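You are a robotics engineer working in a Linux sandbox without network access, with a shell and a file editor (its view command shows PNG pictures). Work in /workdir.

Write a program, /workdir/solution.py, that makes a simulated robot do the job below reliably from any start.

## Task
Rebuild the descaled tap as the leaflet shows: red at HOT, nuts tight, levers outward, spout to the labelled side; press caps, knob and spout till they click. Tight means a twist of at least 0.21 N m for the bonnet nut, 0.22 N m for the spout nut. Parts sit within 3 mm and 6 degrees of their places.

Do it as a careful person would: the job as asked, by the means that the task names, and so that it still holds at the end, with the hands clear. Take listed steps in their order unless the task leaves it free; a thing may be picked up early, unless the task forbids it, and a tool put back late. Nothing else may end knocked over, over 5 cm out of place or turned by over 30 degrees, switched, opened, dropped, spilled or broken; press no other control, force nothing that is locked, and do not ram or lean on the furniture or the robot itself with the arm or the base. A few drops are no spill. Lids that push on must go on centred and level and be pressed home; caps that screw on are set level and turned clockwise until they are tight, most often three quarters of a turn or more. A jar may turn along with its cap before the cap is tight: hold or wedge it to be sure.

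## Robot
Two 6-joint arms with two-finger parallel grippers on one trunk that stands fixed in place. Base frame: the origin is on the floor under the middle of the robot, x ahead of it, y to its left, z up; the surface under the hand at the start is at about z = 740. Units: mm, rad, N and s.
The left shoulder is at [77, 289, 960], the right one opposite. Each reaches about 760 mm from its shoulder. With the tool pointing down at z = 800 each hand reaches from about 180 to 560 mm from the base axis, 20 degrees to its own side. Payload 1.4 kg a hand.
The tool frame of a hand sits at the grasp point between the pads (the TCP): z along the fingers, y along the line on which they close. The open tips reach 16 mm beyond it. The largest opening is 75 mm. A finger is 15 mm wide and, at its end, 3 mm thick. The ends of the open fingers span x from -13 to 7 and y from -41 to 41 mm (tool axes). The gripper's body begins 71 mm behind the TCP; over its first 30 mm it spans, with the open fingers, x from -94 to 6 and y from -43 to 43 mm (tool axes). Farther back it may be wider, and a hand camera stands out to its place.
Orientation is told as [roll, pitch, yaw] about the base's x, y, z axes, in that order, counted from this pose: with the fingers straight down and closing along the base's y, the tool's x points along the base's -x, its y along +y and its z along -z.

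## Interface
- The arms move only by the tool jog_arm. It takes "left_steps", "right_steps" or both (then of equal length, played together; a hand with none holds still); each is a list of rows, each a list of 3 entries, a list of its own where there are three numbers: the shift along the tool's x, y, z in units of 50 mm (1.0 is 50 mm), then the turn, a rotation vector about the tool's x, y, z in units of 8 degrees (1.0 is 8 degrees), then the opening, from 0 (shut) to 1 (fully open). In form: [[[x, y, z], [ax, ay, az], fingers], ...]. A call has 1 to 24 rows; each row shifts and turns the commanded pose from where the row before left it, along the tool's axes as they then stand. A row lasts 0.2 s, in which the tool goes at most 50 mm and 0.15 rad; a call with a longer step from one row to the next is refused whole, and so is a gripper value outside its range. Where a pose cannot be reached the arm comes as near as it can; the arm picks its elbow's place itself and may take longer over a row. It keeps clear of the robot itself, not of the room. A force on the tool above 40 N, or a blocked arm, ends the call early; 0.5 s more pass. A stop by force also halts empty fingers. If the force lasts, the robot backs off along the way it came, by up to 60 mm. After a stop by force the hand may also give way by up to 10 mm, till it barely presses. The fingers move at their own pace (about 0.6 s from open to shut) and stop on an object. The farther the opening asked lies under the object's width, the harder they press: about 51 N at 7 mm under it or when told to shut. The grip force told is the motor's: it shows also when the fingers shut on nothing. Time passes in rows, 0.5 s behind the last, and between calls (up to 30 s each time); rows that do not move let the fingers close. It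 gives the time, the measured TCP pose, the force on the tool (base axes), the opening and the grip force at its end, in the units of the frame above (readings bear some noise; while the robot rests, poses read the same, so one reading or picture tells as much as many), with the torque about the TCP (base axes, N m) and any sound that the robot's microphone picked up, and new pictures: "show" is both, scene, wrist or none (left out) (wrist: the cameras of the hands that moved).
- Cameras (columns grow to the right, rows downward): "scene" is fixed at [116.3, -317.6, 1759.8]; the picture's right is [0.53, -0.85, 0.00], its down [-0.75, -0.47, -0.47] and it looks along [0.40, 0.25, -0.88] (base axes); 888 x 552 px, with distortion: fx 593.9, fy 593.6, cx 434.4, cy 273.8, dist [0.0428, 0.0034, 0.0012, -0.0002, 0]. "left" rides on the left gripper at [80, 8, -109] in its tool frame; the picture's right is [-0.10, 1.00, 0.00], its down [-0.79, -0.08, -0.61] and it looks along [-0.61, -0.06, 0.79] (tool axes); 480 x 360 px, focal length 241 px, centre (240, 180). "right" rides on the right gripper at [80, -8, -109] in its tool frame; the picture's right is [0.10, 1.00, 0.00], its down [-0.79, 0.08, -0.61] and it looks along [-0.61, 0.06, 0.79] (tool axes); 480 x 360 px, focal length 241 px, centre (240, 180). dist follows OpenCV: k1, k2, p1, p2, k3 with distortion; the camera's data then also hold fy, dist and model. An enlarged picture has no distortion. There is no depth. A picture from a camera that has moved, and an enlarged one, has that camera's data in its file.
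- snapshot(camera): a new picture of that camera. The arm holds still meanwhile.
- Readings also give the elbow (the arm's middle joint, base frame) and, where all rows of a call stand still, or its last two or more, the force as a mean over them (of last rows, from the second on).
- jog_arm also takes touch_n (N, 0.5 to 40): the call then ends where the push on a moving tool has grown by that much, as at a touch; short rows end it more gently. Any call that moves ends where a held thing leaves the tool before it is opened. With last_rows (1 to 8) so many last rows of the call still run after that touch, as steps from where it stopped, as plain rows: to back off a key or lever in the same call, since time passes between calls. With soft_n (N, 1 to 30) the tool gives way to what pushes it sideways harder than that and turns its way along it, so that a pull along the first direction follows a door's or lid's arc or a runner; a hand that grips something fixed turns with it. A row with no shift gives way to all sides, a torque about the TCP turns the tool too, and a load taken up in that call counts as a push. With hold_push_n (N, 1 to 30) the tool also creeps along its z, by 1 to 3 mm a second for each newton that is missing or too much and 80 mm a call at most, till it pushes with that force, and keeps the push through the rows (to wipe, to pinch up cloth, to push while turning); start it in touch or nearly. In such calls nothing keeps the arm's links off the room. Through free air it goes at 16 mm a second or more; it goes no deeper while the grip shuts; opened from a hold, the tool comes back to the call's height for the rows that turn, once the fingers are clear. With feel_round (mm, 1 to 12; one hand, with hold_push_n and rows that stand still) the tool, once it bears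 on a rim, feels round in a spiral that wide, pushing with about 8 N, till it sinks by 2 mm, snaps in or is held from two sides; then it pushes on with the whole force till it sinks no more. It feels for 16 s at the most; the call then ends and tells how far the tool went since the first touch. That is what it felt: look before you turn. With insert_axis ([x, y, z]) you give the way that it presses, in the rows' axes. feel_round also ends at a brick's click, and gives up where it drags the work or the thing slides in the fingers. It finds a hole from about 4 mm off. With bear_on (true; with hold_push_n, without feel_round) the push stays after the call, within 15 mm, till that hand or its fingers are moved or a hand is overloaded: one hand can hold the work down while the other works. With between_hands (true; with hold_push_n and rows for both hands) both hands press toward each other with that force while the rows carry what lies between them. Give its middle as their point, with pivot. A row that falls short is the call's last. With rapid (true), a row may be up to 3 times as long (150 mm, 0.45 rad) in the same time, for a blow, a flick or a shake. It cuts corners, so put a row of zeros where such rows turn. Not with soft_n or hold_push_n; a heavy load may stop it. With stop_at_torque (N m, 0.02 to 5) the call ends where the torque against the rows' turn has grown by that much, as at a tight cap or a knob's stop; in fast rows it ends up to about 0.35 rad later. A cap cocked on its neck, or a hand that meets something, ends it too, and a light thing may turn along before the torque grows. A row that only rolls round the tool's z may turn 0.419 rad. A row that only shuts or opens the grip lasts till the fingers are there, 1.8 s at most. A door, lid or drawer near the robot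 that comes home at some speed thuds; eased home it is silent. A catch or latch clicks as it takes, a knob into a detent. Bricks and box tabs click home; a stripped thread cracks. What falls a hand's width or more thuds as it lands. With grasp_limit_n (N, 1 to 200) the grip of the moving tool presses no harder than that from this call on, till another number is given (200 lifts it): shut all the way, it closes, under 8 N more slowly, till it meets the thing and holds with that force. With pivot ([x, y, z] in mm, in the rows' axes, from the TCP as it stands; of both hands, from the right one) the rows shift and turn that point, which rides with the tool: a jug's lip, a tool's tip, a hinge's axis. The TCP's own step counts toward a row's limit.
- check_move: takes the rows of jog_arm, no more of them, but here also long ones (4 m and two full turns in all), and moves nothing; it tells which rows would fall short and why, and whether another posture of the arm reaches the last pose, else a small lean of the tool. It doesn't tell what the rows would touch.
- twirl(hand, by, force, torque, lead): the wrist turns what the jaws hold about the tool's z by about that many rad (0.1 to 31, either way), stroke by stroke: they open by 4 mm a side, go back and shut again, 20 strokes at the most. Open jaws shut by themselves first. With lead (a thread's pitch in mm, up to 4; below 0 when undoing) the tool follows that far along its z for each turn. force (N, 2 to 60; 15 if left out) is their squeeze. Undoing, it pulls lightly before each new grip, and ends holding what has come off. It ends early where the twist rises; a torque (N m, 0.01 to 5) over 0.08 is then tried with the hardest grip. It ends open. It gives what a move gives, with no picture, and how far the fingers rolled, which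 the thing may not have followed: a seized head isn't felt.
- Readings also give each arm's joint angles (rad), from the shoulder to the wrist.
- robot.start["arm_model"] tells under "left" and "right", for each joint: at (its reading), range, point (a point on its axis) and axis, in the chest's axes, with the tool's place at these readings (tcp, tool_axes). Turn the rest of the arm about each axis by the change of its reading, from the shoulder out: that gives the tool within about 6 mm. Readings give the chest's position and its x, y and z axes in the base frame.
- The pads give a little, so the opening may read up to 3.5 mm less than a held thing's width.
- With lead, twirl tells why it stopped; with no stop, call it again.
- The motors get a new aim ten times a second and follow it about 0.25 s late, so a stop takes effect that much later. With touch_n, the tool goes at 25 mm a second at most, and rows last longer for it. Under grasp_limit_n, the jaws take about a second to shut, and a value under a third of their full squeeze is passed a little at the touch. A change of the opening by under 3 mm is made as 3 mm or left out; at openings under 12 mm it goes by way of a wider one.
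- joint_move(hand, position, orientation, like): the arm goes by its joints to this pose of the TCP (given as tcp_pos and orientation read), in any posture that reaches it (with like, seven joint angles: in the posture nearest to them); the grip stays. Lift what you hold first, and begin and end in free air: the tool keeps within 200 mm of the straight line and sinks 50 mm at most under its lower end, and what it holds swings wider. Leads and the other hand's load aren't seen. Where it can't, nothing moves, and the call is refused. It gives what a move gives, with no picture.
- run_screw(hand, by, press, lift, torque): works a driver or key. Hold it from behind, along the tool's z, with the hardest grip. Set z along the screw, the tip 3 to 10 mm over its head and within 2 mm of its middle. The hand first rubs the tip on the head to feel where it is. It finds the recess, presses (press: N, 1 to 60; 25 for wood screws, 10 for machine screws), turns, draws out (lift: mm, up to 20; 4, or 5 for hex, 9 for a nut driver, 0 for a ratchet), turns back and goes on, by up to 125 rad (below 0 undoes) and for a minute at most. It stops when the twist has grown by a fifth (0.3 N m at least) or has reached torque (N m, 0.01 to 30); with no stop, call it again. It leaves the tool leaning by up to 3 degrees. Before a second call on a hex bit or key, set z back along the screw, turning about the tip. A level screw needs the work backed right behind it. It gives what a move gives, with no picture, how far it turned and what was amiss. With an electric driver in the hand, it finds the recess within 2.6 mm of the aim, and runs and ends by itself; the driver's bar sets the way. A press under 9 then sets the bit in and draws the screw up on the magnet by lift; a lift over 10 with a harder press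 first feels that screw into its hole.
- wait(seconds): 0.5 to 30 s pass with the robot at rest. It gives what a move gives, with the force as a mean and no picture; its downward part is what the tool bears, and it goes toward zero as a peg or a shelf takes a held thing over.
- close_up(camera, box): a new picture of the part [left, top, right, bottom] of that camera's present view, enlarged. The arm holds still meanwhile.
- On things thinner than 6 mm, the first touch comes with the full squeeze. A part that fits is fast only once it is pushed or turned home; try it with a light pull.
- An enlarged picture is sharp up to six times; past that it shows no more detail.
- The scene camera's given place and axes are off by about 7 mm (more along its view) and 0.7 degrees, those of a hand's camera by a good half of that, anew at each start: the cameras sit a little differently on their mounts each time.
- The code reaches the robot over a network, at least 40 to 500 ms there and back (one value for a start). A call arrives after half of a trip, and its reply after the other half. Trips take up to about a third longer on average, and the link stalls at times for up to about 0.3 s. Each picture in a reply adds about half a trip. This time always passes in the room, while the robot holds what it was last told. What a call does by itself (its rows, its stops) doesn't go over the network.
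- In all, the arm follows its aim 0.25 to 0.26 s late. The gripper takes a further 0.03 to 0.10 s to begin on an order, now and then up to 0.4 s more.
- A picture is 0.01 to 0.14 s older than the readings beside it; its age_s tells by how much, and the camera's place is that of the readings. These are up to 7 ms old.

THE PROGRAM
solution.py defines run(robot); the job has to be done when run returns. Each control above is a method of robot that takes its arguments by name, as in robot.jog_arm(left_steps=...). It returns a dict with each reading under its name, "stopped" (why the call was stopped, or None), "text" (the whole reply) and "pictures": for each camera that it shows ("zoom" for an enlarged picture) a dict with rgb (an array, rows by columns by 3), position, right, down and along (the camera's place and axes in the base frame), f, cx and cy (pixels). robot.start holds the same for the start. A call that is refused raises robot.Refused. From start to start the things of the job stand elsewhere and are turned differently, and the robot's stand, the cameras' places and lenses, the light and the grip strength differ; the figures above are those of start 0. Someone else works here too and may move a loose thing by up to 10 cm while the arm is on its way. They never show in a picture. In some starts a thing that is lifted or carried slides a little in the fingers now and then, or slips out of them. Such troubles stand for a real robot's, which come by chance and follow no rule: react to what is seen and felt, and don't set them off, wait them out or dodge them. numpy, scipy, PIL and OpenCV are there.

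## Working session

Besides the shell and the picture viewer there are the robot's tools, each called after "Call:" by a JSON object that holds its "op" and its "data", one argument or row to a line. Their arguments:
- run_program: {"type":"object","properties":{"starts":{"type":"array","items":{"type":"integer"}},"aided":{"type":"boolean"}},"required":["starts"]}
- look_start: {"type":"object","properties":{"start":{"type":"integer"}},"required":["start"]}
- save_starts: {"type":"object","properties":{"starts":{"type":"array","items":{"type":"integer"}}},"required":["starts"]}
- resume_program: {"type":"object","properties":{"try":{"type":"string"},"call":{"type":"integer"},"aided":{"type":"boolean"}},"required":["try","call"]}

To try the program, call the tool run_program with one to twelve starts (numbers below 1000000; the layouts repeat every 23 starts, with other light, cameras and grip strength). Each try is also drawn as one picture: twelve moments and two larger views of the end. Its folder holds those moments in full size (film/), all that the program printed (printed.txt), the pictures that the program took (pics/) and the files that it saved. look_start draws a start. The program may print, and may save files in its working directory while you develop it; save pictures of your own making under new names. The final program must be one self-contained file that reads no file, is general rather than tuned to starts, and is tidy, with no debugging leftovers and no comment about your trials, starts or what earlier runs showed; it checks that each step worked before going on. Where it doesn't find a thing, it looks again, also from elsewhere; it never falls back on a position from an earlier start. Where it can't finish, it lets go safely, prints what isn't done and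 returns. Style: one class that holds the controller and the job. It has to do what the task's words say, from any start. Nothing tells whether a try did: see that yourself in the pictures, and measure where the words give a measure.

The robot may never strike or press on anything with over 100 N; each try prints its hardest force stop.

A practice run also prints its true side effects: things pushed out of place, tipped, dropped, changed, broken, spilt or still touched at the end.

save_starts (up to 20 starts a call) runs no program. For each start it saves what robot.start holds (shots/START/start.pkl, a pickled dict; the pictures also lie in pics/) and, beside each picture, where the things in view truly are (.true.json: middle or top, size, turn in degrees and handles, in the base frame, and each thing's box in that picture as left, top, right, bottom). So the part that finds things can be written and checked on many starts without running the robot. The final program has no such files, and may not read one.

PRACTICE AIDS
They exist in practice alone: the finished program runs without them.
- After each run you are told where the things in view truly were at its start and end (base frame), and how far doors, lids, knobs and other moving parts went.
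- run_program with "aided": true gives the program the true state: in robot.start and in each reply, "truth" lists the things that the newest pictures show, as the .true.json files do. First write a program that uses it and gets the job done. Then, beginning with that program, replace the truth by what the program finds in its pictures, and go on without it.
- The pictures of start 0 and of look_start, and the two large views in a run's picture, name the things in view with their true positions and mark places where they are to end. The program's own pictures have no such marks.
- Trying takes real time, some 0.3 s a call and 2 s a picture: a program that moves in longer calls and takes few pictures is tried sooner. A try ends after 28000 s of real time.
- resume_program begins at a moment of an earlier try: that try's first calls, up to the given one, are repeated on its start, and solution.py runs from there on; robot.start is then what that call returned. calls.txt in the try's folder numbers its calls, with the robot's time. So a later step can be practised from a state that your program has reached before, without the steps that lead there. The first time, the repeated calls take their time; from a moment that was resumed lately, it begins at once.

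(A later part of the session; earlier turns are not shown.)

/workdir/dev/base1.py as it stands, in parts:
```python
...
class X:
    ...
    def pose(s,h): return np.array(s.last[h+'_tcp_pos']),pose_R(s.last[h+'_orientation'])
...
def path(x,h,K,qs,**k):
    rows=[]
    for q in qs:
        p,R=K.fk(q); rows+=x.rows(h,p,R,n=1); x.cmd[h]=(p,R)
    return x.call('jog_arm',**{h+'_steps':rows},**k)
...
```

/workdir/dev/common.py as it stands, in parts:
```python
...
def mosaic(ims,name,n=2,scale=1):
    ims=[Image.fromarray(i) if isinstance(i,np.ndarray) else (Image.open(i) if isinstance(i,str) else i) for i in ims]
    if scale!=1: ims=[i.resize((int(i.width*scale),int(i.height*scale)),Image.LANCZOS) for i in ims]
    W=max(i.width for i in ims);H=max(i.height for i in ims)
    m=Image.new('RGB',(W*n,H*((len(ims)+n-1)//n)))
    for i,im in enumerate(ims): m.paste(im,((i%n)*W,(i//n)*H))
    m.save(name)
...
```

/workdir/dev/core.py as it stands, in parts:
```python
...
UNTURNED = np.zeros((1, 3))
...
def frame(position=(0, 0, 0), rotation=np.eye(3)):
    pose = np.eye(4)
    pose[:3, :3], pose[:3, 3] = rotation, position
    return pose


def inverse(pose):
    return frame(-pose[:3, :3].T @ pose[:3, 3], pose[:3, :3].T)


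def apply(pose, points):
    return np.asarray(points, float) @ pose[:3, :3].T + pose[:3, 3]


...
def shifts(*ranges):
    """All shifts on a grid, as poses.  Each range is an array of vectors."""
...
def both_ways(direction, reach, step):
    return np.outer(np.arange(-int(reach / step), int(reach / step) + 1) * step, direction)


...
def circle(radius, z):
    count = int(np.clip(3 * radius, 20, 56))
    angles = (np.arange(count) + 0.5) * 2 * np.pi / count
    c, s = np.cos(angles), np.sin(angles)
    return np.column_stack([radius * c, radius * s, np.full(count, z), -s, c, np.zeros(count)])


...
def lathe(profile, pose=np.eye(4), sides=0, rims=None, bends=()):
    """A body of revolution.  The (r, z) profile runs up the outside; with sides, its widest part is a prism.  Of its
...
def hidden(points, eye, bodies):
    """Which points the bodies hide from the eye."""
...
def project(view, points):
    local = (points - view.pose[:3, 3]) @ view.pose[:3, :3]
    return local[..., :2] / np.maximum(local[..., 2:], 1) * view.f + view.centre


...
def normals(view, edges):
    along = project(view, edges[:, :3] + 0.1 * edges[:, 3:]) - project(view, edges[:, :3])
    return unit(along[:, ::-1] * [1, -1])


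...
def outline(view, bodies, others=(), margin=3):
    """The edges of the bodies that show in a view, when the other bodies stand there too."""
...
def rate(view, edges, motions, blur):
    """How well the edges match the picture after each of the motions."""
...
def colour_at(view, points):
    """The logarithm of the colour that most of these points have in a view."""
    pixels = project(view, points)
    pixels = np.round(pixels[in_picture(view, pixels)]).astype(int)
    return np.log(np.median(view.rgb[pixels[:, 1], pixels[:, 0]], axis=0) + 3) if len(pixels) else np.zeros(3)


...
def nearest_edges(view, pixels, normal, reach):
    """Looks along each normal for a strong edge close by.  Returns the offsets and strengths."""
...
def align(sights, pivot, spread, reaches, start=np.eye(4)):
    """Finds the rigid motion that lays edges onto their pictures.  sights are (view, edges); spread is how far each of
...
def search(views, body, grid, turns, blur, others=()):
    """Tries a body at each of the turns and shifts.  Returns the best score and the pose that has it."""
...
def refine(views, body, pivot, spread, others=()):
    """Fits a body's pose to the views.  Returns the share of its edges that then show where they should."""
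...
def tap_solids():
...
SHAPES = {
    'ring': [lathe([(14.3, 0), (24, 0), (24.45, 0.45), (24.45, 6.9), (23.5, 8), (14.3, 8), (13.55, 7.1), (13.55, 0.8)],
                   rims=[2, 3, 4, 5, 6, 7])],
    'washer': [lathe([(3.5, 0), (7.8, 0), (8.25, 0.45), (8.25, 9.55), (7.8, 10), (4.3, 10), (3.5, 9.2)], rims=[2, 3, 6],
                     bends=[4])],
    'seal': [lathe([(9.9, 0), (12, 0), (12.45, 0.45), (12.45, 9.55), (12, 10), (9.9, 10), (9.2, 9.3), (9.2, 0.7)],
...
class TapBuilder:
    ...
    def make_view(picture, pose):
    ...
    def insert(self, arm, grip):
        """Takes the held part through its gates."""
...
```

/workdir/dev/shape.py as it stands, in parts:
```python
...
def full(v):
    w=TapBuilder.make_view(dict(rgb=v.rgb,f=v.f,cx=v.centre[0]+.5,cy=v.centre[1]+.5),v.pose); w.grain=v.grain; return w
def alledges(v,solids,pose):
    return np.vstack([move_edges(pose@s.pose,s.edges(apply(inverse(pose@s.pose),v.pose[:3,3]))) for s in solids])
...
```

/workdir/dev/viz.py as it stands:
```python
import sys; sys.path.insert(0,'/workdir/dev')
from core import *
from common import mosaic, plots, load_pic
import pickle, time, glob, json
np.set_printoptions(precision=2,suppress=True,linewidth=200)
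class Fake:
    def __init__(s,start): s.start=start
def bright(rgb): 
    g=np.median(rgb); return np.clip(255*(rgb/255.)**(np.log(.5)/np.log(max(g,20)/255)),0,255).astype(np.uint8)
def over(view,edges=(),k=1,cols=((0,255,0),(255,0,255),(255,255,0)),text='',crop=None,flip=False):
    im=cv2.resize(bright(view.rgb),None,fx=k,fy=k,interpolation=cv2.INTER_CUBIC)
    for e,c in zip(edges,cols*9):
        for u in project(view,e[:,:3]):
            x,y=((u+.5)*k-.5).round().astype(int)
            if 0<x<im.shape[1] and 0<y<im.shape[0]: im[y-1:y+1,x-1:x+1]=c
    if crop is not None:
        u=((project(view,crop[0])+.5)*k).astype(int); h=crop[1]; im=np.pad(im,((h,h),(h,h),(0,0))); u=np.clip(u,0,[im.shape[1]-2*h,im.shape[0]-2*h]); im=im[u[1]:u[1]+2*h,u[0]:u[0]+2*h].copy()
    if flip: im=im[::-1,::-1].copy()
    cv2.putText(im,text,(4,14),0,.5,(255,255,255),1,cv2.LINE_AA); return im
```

```bash
cd /workdir && python3 - <<'X'
import sys; sys.path.insert(0,'dev')
from viz import *
L=pickle.load(open('runs/037_start4/log.pkl','rb')); N=L['out']['notes']
ims=[over(N[k]['view'],e,k=1.6,flip=True,crop=(apply(N[k]['poses'][0][1],[0,0,6]),190),text=str(k)) for ks in ((160,163,168,169),(196,197,200,201)) for ee in (0,1) for k in ks for e in [[N[k]['edges']][:ee]]]
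mosaic(ims,'m1.png',4)
X
cat dev/shape.py | head -50; grep -h -A12 '"rod knob"' shots/*/pics/000_scene.true.json | tr -d ' \n' | head -c 600
```

```text
from viz import *
import core
def seg(a,b,spacing=2):
    a,b=np.array(a,float),np.array(b,float);n=10
    return np.hstack([a+(np.arange(n)[:,None]+.5)/n*(b-a),np.tile(unit(b-a),(n,1))])
def circ(r,z):
    a=(np.arange(48)+.5)*2*np.pi/48;c,s=np.cos(a),np.sin(a); return np.column_stack([r*c,r*s,np.full(48,z),-s,c,0*a])
core.segment=seg;core.circle=circ
src=open('/workdir/src/b_solids.py').read(); i=src.index('def lathe'); j=src.index('def rod')
exec(src[i:j].replace('b[1] - a[1] > 2','b[1] - a[1] > -1e9 and FL.get(tuple(np.round(a*0))+(0,),1) and KEEP(profile,a,b)').replace('if abs(cosine) < 0.95 else ()','').replace('np.arccos(cosine)','np.arccos(np.clip(cosine,-1,1))').replace('found.append(segment([*(r0 * way), z0], [*(r1 * way), z1], 1.5))','found.append(segment([*(r0 * way), z0], [*(r1 * way), z1], 1.5)+(0 if abs(cosine)<.95 and z1-z0>2 else np.array([0,0,-5000,0,0,0])))').replace('/ (z1 - z0)','/ max(z1 - z0,1e-3)'),core.__dict__)
core.FL={}; core.KEEP=lambda pr,a,b:b[1]!=a[1] and b[0]>0 and a[0]>0; lathe=core.lathe
ALONG=frame([0,0,6.5],turn([0,np.pi/2,0]))
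S={
'ring':(dict(r=24.7,c=1.2,cz=1.2,ri=13.4,ci=.8,ciz=.8),lambda p:[lathe([(p.ri+p.ci,0),(p.r-.4,0),(p.r,.4),(p.r,8-p.cz),(p.r-p.c,8),(p.ri+p.ci,8),(p.ri,8-p.ciz),(p.ri,p.ciz)],rims=[2,3,4,5,6,7])]),
'bell':(dict(r=23.5,z1=25,r2=22,z2=30,rt=13.5,rh=8),lambda p:[lathe([(21,0),(p.r,0),(p.r,p.z1),(p.r2,p.z2),(p.rt,42),(p.rh,42),(p.rh,40),(21,24)],rims=[1,4,5])]),
'lever':(dict(r=12.5,c=.6,ri=4.3,ci=.8,h0=3.5,h1=6,x1=56,x2=62,h2=5,x3=65.5,h3=2.5,hz=8),lambda p:[lathe([(p.ri,0),(p.r,0),(p.r,13-p.c),(p.r-p.c,13),(p.ri+p.ci,13),(p.ri,13-p.ci)]),lathe([(0,12),(p.h0,12),(p.h1,p.x1),(p.h2,p.x2),(p.h3,p.x3),(0,p.x3)],frame([0,0,p.hz],ALONG[:3,:3]),rims=[4])]),
'cap':(dict(r=9,z1=8,r2=8.2,z2=10.6),lambda p:[lathe([(0,0),(p.r,0),(p.r,p.z1),(p.r2,p.z2),(4.5,11.7),(0,12)],rims=[1,2,3])]),
'knob':(dict(r=8,g=8,z1=15,r2=6.8,z2=18.3,r3=4,z3=19.8),lambda p:[lathe([(0,0),(p.r,0),(p.r,p.g),(p.r,p.z1),(p.r2,p.z2),(p.r3,p.z3),(0,p.z3+.2)],rims=[1,2,5])]),
'snut':(dict(r=18,z1=28,h=40,rt=12.3,ri=5.3,ci=1.3,ciz=1.3),lambda p:[lathe([(13,0),(p.r,0),(p.r,p.z1),(p.rt,p.h),(p.ri+p.ci,p.h),(p.ri,p.h-p.ciz),(p.ri,30),(13,25)],rims=[1,3,4,5])]),
'washer':(dict(r=8.4,c=.5,ri=3.5,ci=.7),lambda p:[lathe([(p.ri,0),(p.r-p.c,0),(p.r,p.c),(p.r,10-p.c),(p.r-p.c,10),(p.ri+p.ci,10),(p.ri,10-p.ci)],rims=[2,3,4,5,6])]),
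'seal':(dict(r=12.4,c=.4,ri=9.3,ci=.7),lambda p:[lathe([(p.ri,0),(p.r-p.c,0),(p.r,p.c),(p.r,10-p.c),(p.r-p.c,10),(p.ri+p.ci,10),(p.ri,10-p.ci)],rims=[0,2,3,5,6])]),
'nut':(dict(r=16,h=14,ri=7.7,t=3),lambda p:[lathe([(13.2,0),(p.r,0),(p.r,p.h),(p.ri,p.h),(p.ri,p.h-p.t),(13.2,p.h-p.t)],sides=6,rims=[1,2,3,4])]),
'cart':(dict(rf=11.5,zf=43,rb=7,zb=60,cb=.8,rs=4,cs=1,zs=78),lambda p:[lathe([(0,40),(p.rf,40),(p.rf,p.zf),(p.rb,p.zf),(p.rb,p.zb-p.cb),(p.rb-p.cb,p.zb),(p.rs,p.zb),(p.rs,p.zs-p.cs),(p.rs-p.cs,p.zs),(0,p.zs)])]),
'rod':(dict(r=3,c=1),lambda p:[lathe([(0,40),(p.r,40),(p.r,90-p.c),(p.r-p.c,90),(0,90)],rims=[2,3])]),
'spout':(dict(rc=12.5,z1=45,z2=47.5,r=10),lambda p:[lathe([(0,40),(p.rc,40),(p.rc,p.z1),(p.r,p.z2),(p.r,110),(0,110)],rims=[1,2,3])]),
}
def full(v):
    w=TapBuilder.make_view(dict(rgb=v.rgb,f=v.f,cx=v.centre[0]+.5,cy=v.centre[1]+.5),v.pose); w.grain=v.grain; return w
def alledges(v,solids,pose):
    return np.vstack([move_edges(pose@s.pose,s.edges(apply(inverse(pose@s.pose),v.pose[:3,3]))) for s in solids])
def bundle(name,views,poses,sig=(1.2,1.2,1.2,.005,.005,.005),yaw=False,S=S):
    p0,mk=S[name]; keys=list(p0); x0=np.array([p0[k] for k in keys],float); n=len(keys)
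    sol=lambda x:mk(Record(**dict(zip(keys,x[:n]))))
    x=np.r_[x0,np.zeros(6*len(views)+3)]; sg=np.r_[[.7]*n,np.concatenate([(np.array(sig[:5])*(.3 if v.f>3000 else 1)).tolist()+[.1 if yaw else .001] for v in views]),.1,.1,.1]
    P=lambda x,i:motion(x[n+6*i:n+6*i+6]+np.r_[x[-3:],0,0,0],poses[i][:3,3])@poses[i]
    for reach in(5,4,3,2.5,2,1.5,1.2):
        M=[]; so=sol(x)
        for i,v in enumerate(views):
            e=alledges(v,so,P(x,i)); ok=in_picture(v,project(v,e[:,:3]))&~hidden(e[:,:3],v.pose[:3,3],[Record(pose=P(x,i),solids=so)]+getattr(v,'occ',[]))
            px,nr=project(v,e[ok,:3]),normals(v,e[ok]); o,s=nearest_edges(v,px,nr,reach*v.grain); M.append((ok,nr,px+nr*o[:,None],s/(s+3)))
        def f(x):
            so=sol(x); return np.concatenate([((project(v,alledges(v,so,P(x,i))[m[0],:3])-m[2])*m[1]).sum(1)*m[3]/v.grain/(reach*.25) for i,(v,m) in enumerate(zip(views,M))]+[(x-np.r_[x0,np.zeros(len(x)-n)])/sg])
        for it in range(3):
            r=f(x); w=1/np.sqrt(1+r**2); w[-len(x):]=1; w[:-len(x)]*=.4
            J=np.array([(f(x+np.eye(len(x))[k]*sg[k]*1e-3)-r)*1e3 for k in range(len(x))]).T
            x=x-sg*np.linalg.lstsq(J*w[:,None],r*w,rcond=None)[0]
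    print(name,{k:round(float(a),2) for k,a in zip(keys,x)},x[-3:],[x[n+6*i:n+6*i+3].round(1).tolist() for i in range(len(views))])
    return [outline(v,[Record(pose=P(x,i),solids=sol(x))],getattr(v,'occ',[])) for i,v in enumerate(views)]
if __name__=='__main__':
  V=pickle.load(open('runs/010_start4/log.pkl','rb'))['out']['v']; ims=[]
```

View /workdir/m1.png

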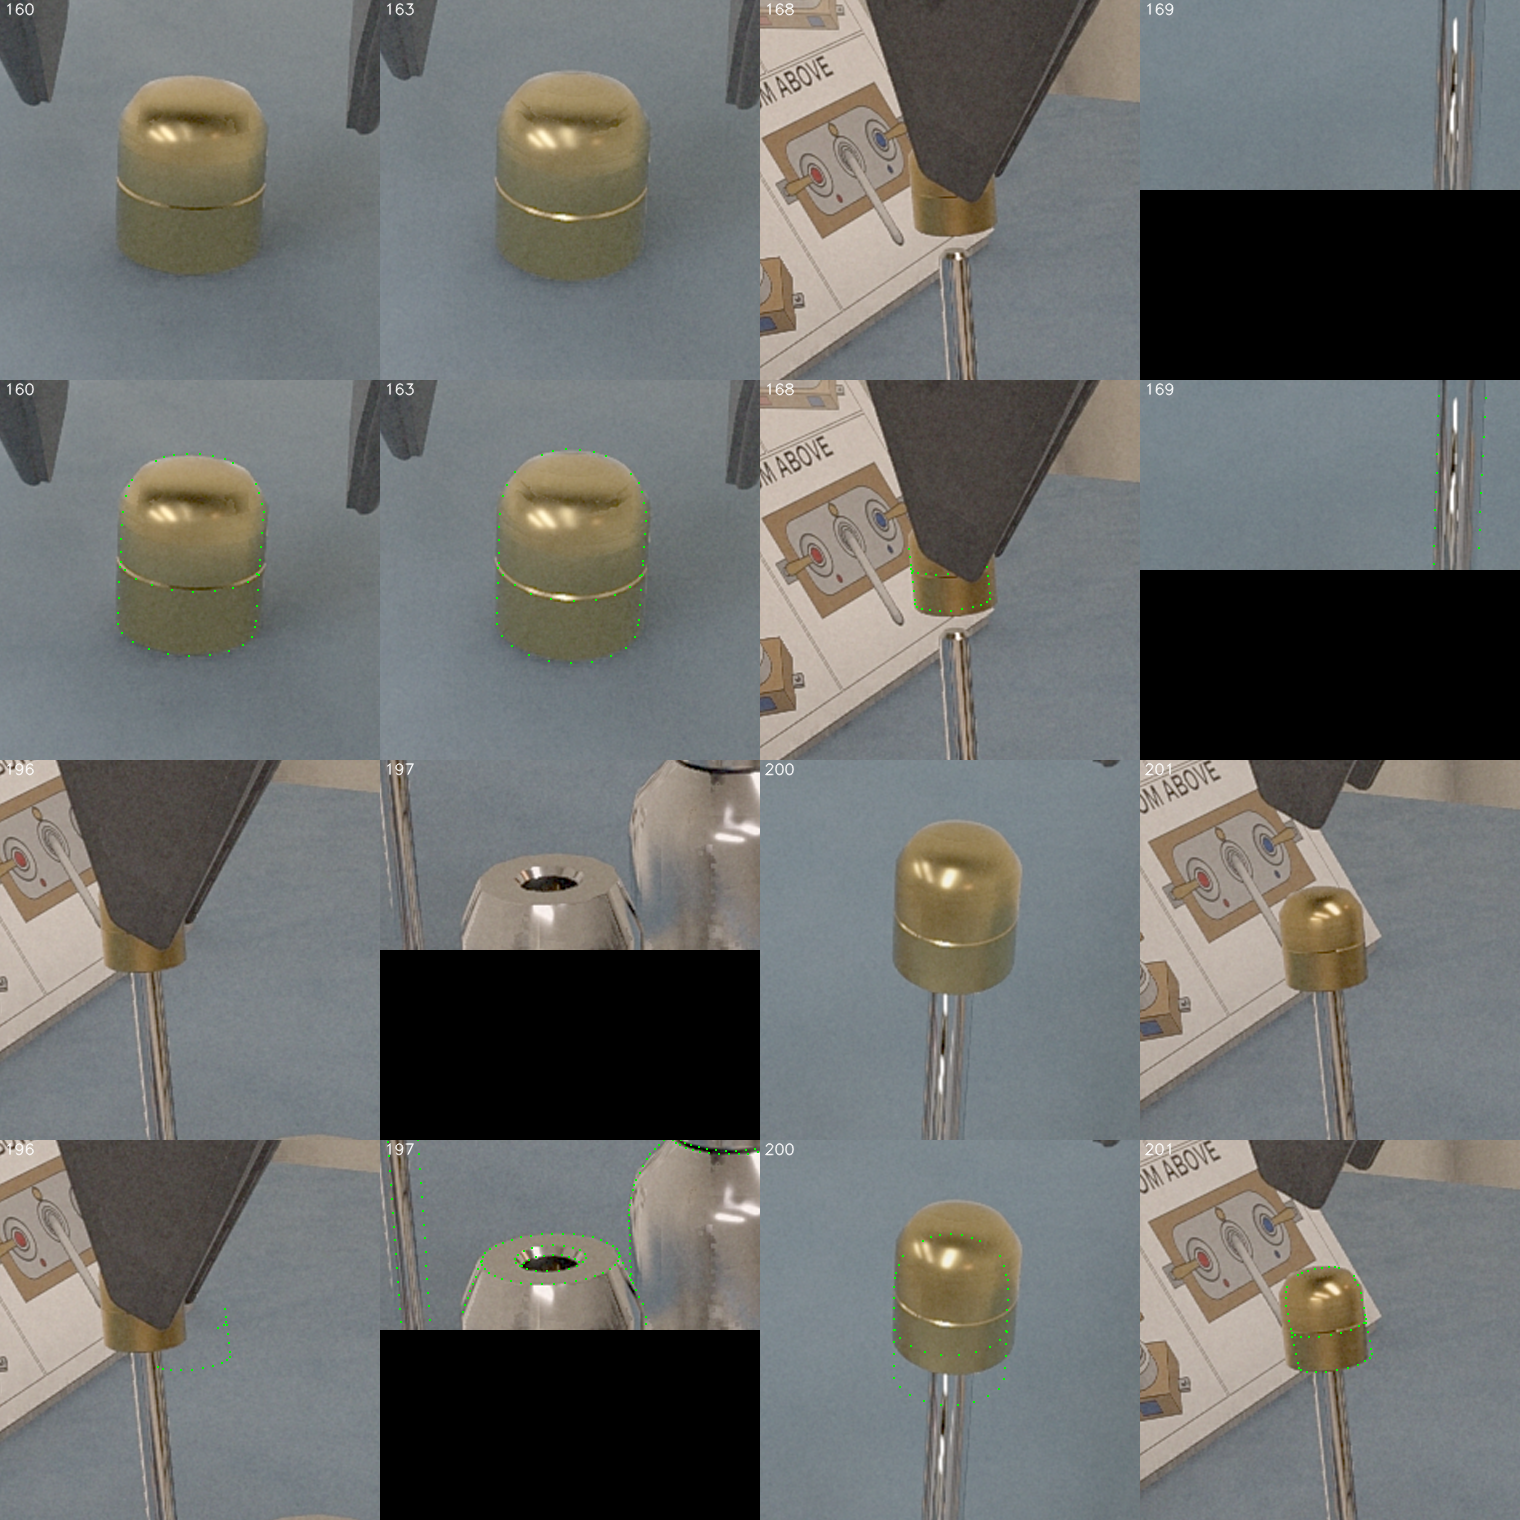

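```bash
cd /workdir && cat > dev/kn.py <<'X'
from shape import *
L=pickle.load(open('runs/037_start4/log.pkl','rb')); N=L['out']['notes']
S2={'knob':(dict(g=7.3,z1=13,r2=7.1,z2=15.6,r3=4.8,z3=17.3,h=18),lambda p:[lathe([(0,0),(8,0),(8,p.g),(8,p.z1),(p.r2,p.z2),(p.r3,p.z3),(0,p.h)],rims=[1,2],bends=[3,4,5])])}
ks=[160,161,163,164,200,201,209,210]
vs=[full(N[k]['view']) for k in ks]; ps=[]
for k,v in zip(ks,vs):
    b=Record(pose=frame(N[k]['poses'][0][1][:3,3]),solids=S2['knob'][1](Record(**S2['knob'][0])))
    b.pose=search([v],b,shifts(both_ways(v.pose[:3,0],8,.5),both_ways(v.pose[:3,1],8,.5),both_ways(v.pose[:3,2],15,3)),UNTURNED,2)[1]
    print(k,refine([v],b,np.zeros(3),[5,5,5,.01,.01,1e-4]),b.pose[:3,3]); ps.append(b.pose)
import core
# bends have a varying count: use rims for the bundle
def alledges2(v,solids,pose): return alledges(v,solids,pose)
best=None
def score(p):
    so=S2['knob'][1](Record(**p)); t=0
    for v,ps_ in zip(vs,ps):
        b=Record(pose=ps_,solids=so); refine([v],b,np.zeros(3),[5,5,5,.01,.01,1e-4]); e=outline(v,[b]); o,s=nearest_edges(v,project(v,e[:,:3]),normals(v,e),4); t+=np.mean(np.where(s>0,np.minimum(np.abs(o)/v.grain,1.5),1.5))
    return t/len(vs)
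p=dict(S2['knob'][0]); s0=score(p); print(s0)
for st in (.6,.3,.3,.15):
    for k in p:
        for d in (st,-st):
            while True:
                q=dict(p); q[k]+=d; s=score(q)
                if s<s0: p,s0=q,s
                else: break
print(p,s0)
so=S2['knob'][1](Record(**p)); ims=[]
for v,ps_ in zip(vs,ps):
    b=Record(pose=ps_,solids=so); print(round(refine([v],b,np.zeros(3),[5,5,5,.01,.01,1e-4]),2),b.pose[:3,3]); ims.append(over(v,[outline(v,[b])],k=2,flip=True,crop=(apply(b.pose,[0,0,9]),160)))
mosaic(ims,'m1.png',4)
X
python3 dev/kn.py
```

```text
160 0.9629629629629629 [ 665.02 -383.28  743.36]
161 1.0 [ 664.23 -381.92  739.76]
163 0.9481481481481482 [ 666.19 -385.96  740.43]
164 1.0 [ 665.53 -385.29  743.27]
200 1.0 [ 555.9  -103.13  875.25]
201 0.9926470588235294 [ 556.86 -110.06  871.5 ]
209 1.0 [ 555.27 -103.85  875.38]
210 0.9926470588235294 [ 557.49 -110.93  871.16]
0.21803957046593145
{'g': 7.749999999999999, 'z1': 13.6, 'r2': 6.949999999999999, 'z2': 15.6, 'r3': 5.249999999999999, 'z3': 17.3, 'h': 18} 0.17193526561811037
0.99 [ 665.54 -383.32  743.08]
1.0 [ 664.81 -381.96  739.46]
0.99 [ 666.28 -385.98  740.41]
1.0 [ 665.96 -385.35  743.01]
0.98 [ 554.89 -103.61  876.19]
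0.99 [ 556.35 -109.48  871.58]
1.0 [ 554.75 -104.1   875.96]
0.98 [ 557.29 -110.74  871.17]
```

View /workdir/m1.png

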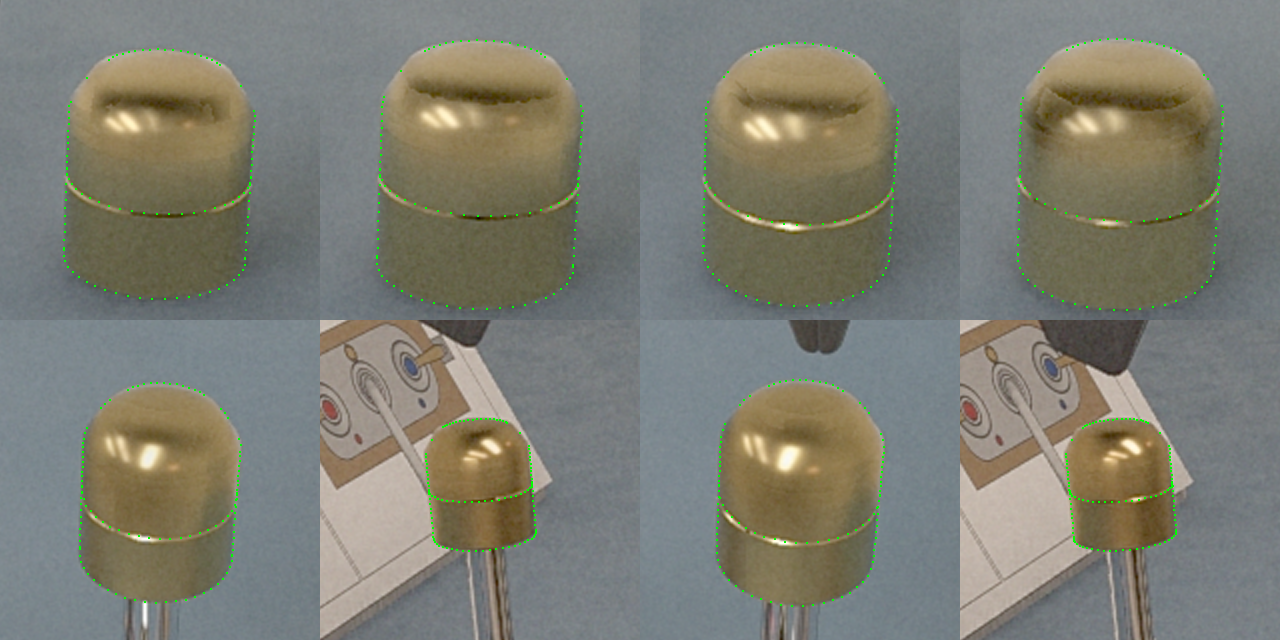

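```bash
cd /workdir && cat > dev/wb.py <<'X'
from viz import *
L=pickle.load(open('runs/030_start4/log.pkl','rb')); V=[v for t,v in L['out']['v'] if t=='bore']; ims=[]
tap=Record(pose=pickle.load(open('runs/030_start4/ck_5.pkl','rb'))['tap'],solids=tap_solids())
for i,v in enumerate(V):
    w=TapBuilder.make_view(dict(rgb=v.rgb,f=v.f,cx=v.centre[0]+.5,cy=v.centre[1]+.5),v.pose); w.grain=v.grain
    y=76*(1,-1)[i%2]; at=apply(tap.pose,[0,y,75])
    e=outline(w,[tap]); m=shifts(both_ways(w.pose[:3,0],6,.4),both_ways(w.pose[:3,1],6,.4)); mv=m[rate(w,e,m,2).argmax()]; w.pose=inverse(align([(w,e)],at,[3,3,3,.004,.004,.004],(4,3,2),mv)[0])@w.pose
    p=Record(pose=tap.pose@frame([0,y,56]),solids=SHAPES['washer'])
    pts=apply(p.pose,np.vstack([circle(r,10)[:,:3] for r in (5,6,7)])); vis=pts[~hidden(pts,w.pose[:3,3],[tap])]
    print(i,len(vis),len(pts),np.exp(colour_at(w,vis)),np.exp(colour_at(w,apply(p.pose,circle(11.3,24)[:,:3]))),np.median(v.rgb,axis=(0,1)),(w.pose[:3,3]-at))
    ims.append(over(w,[outline(w,[p],[tap])],k=.8,flip=True))
mosaic(ims,'m1.png',4)
X
python3 dev/wb.py
```

```text
0 25 61 [15. 15. 12.] [95. 67. 16.] [93. 76. 58.] [-101.24  -71.21  182.35]
1 24 61 [1. 1. 1.] [1. 1. 1.] [56. 66. 72.] [-104.31   88.72  192.6 ]
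2 11 61 [17. 17. 13.] [95. 67. 18.] [70. 68. 58.] [-101.16 -187.5   200.5 ]
3 31 61 [20. 18. 16.] [94. 67. 17.] [92. 77. 61.] [-100.52  -37.55  197.79]/workdir/dev/core.py:325: RuntimeWarning: Mean of empty slice.
  return maps[direction, pixels[..., 1], pixels[..., 0]].mean(1)
numpy/_core/_methods.py:136: RuntimeWarning: invalid value encountered in divide
  ret = um.true_divide(
```

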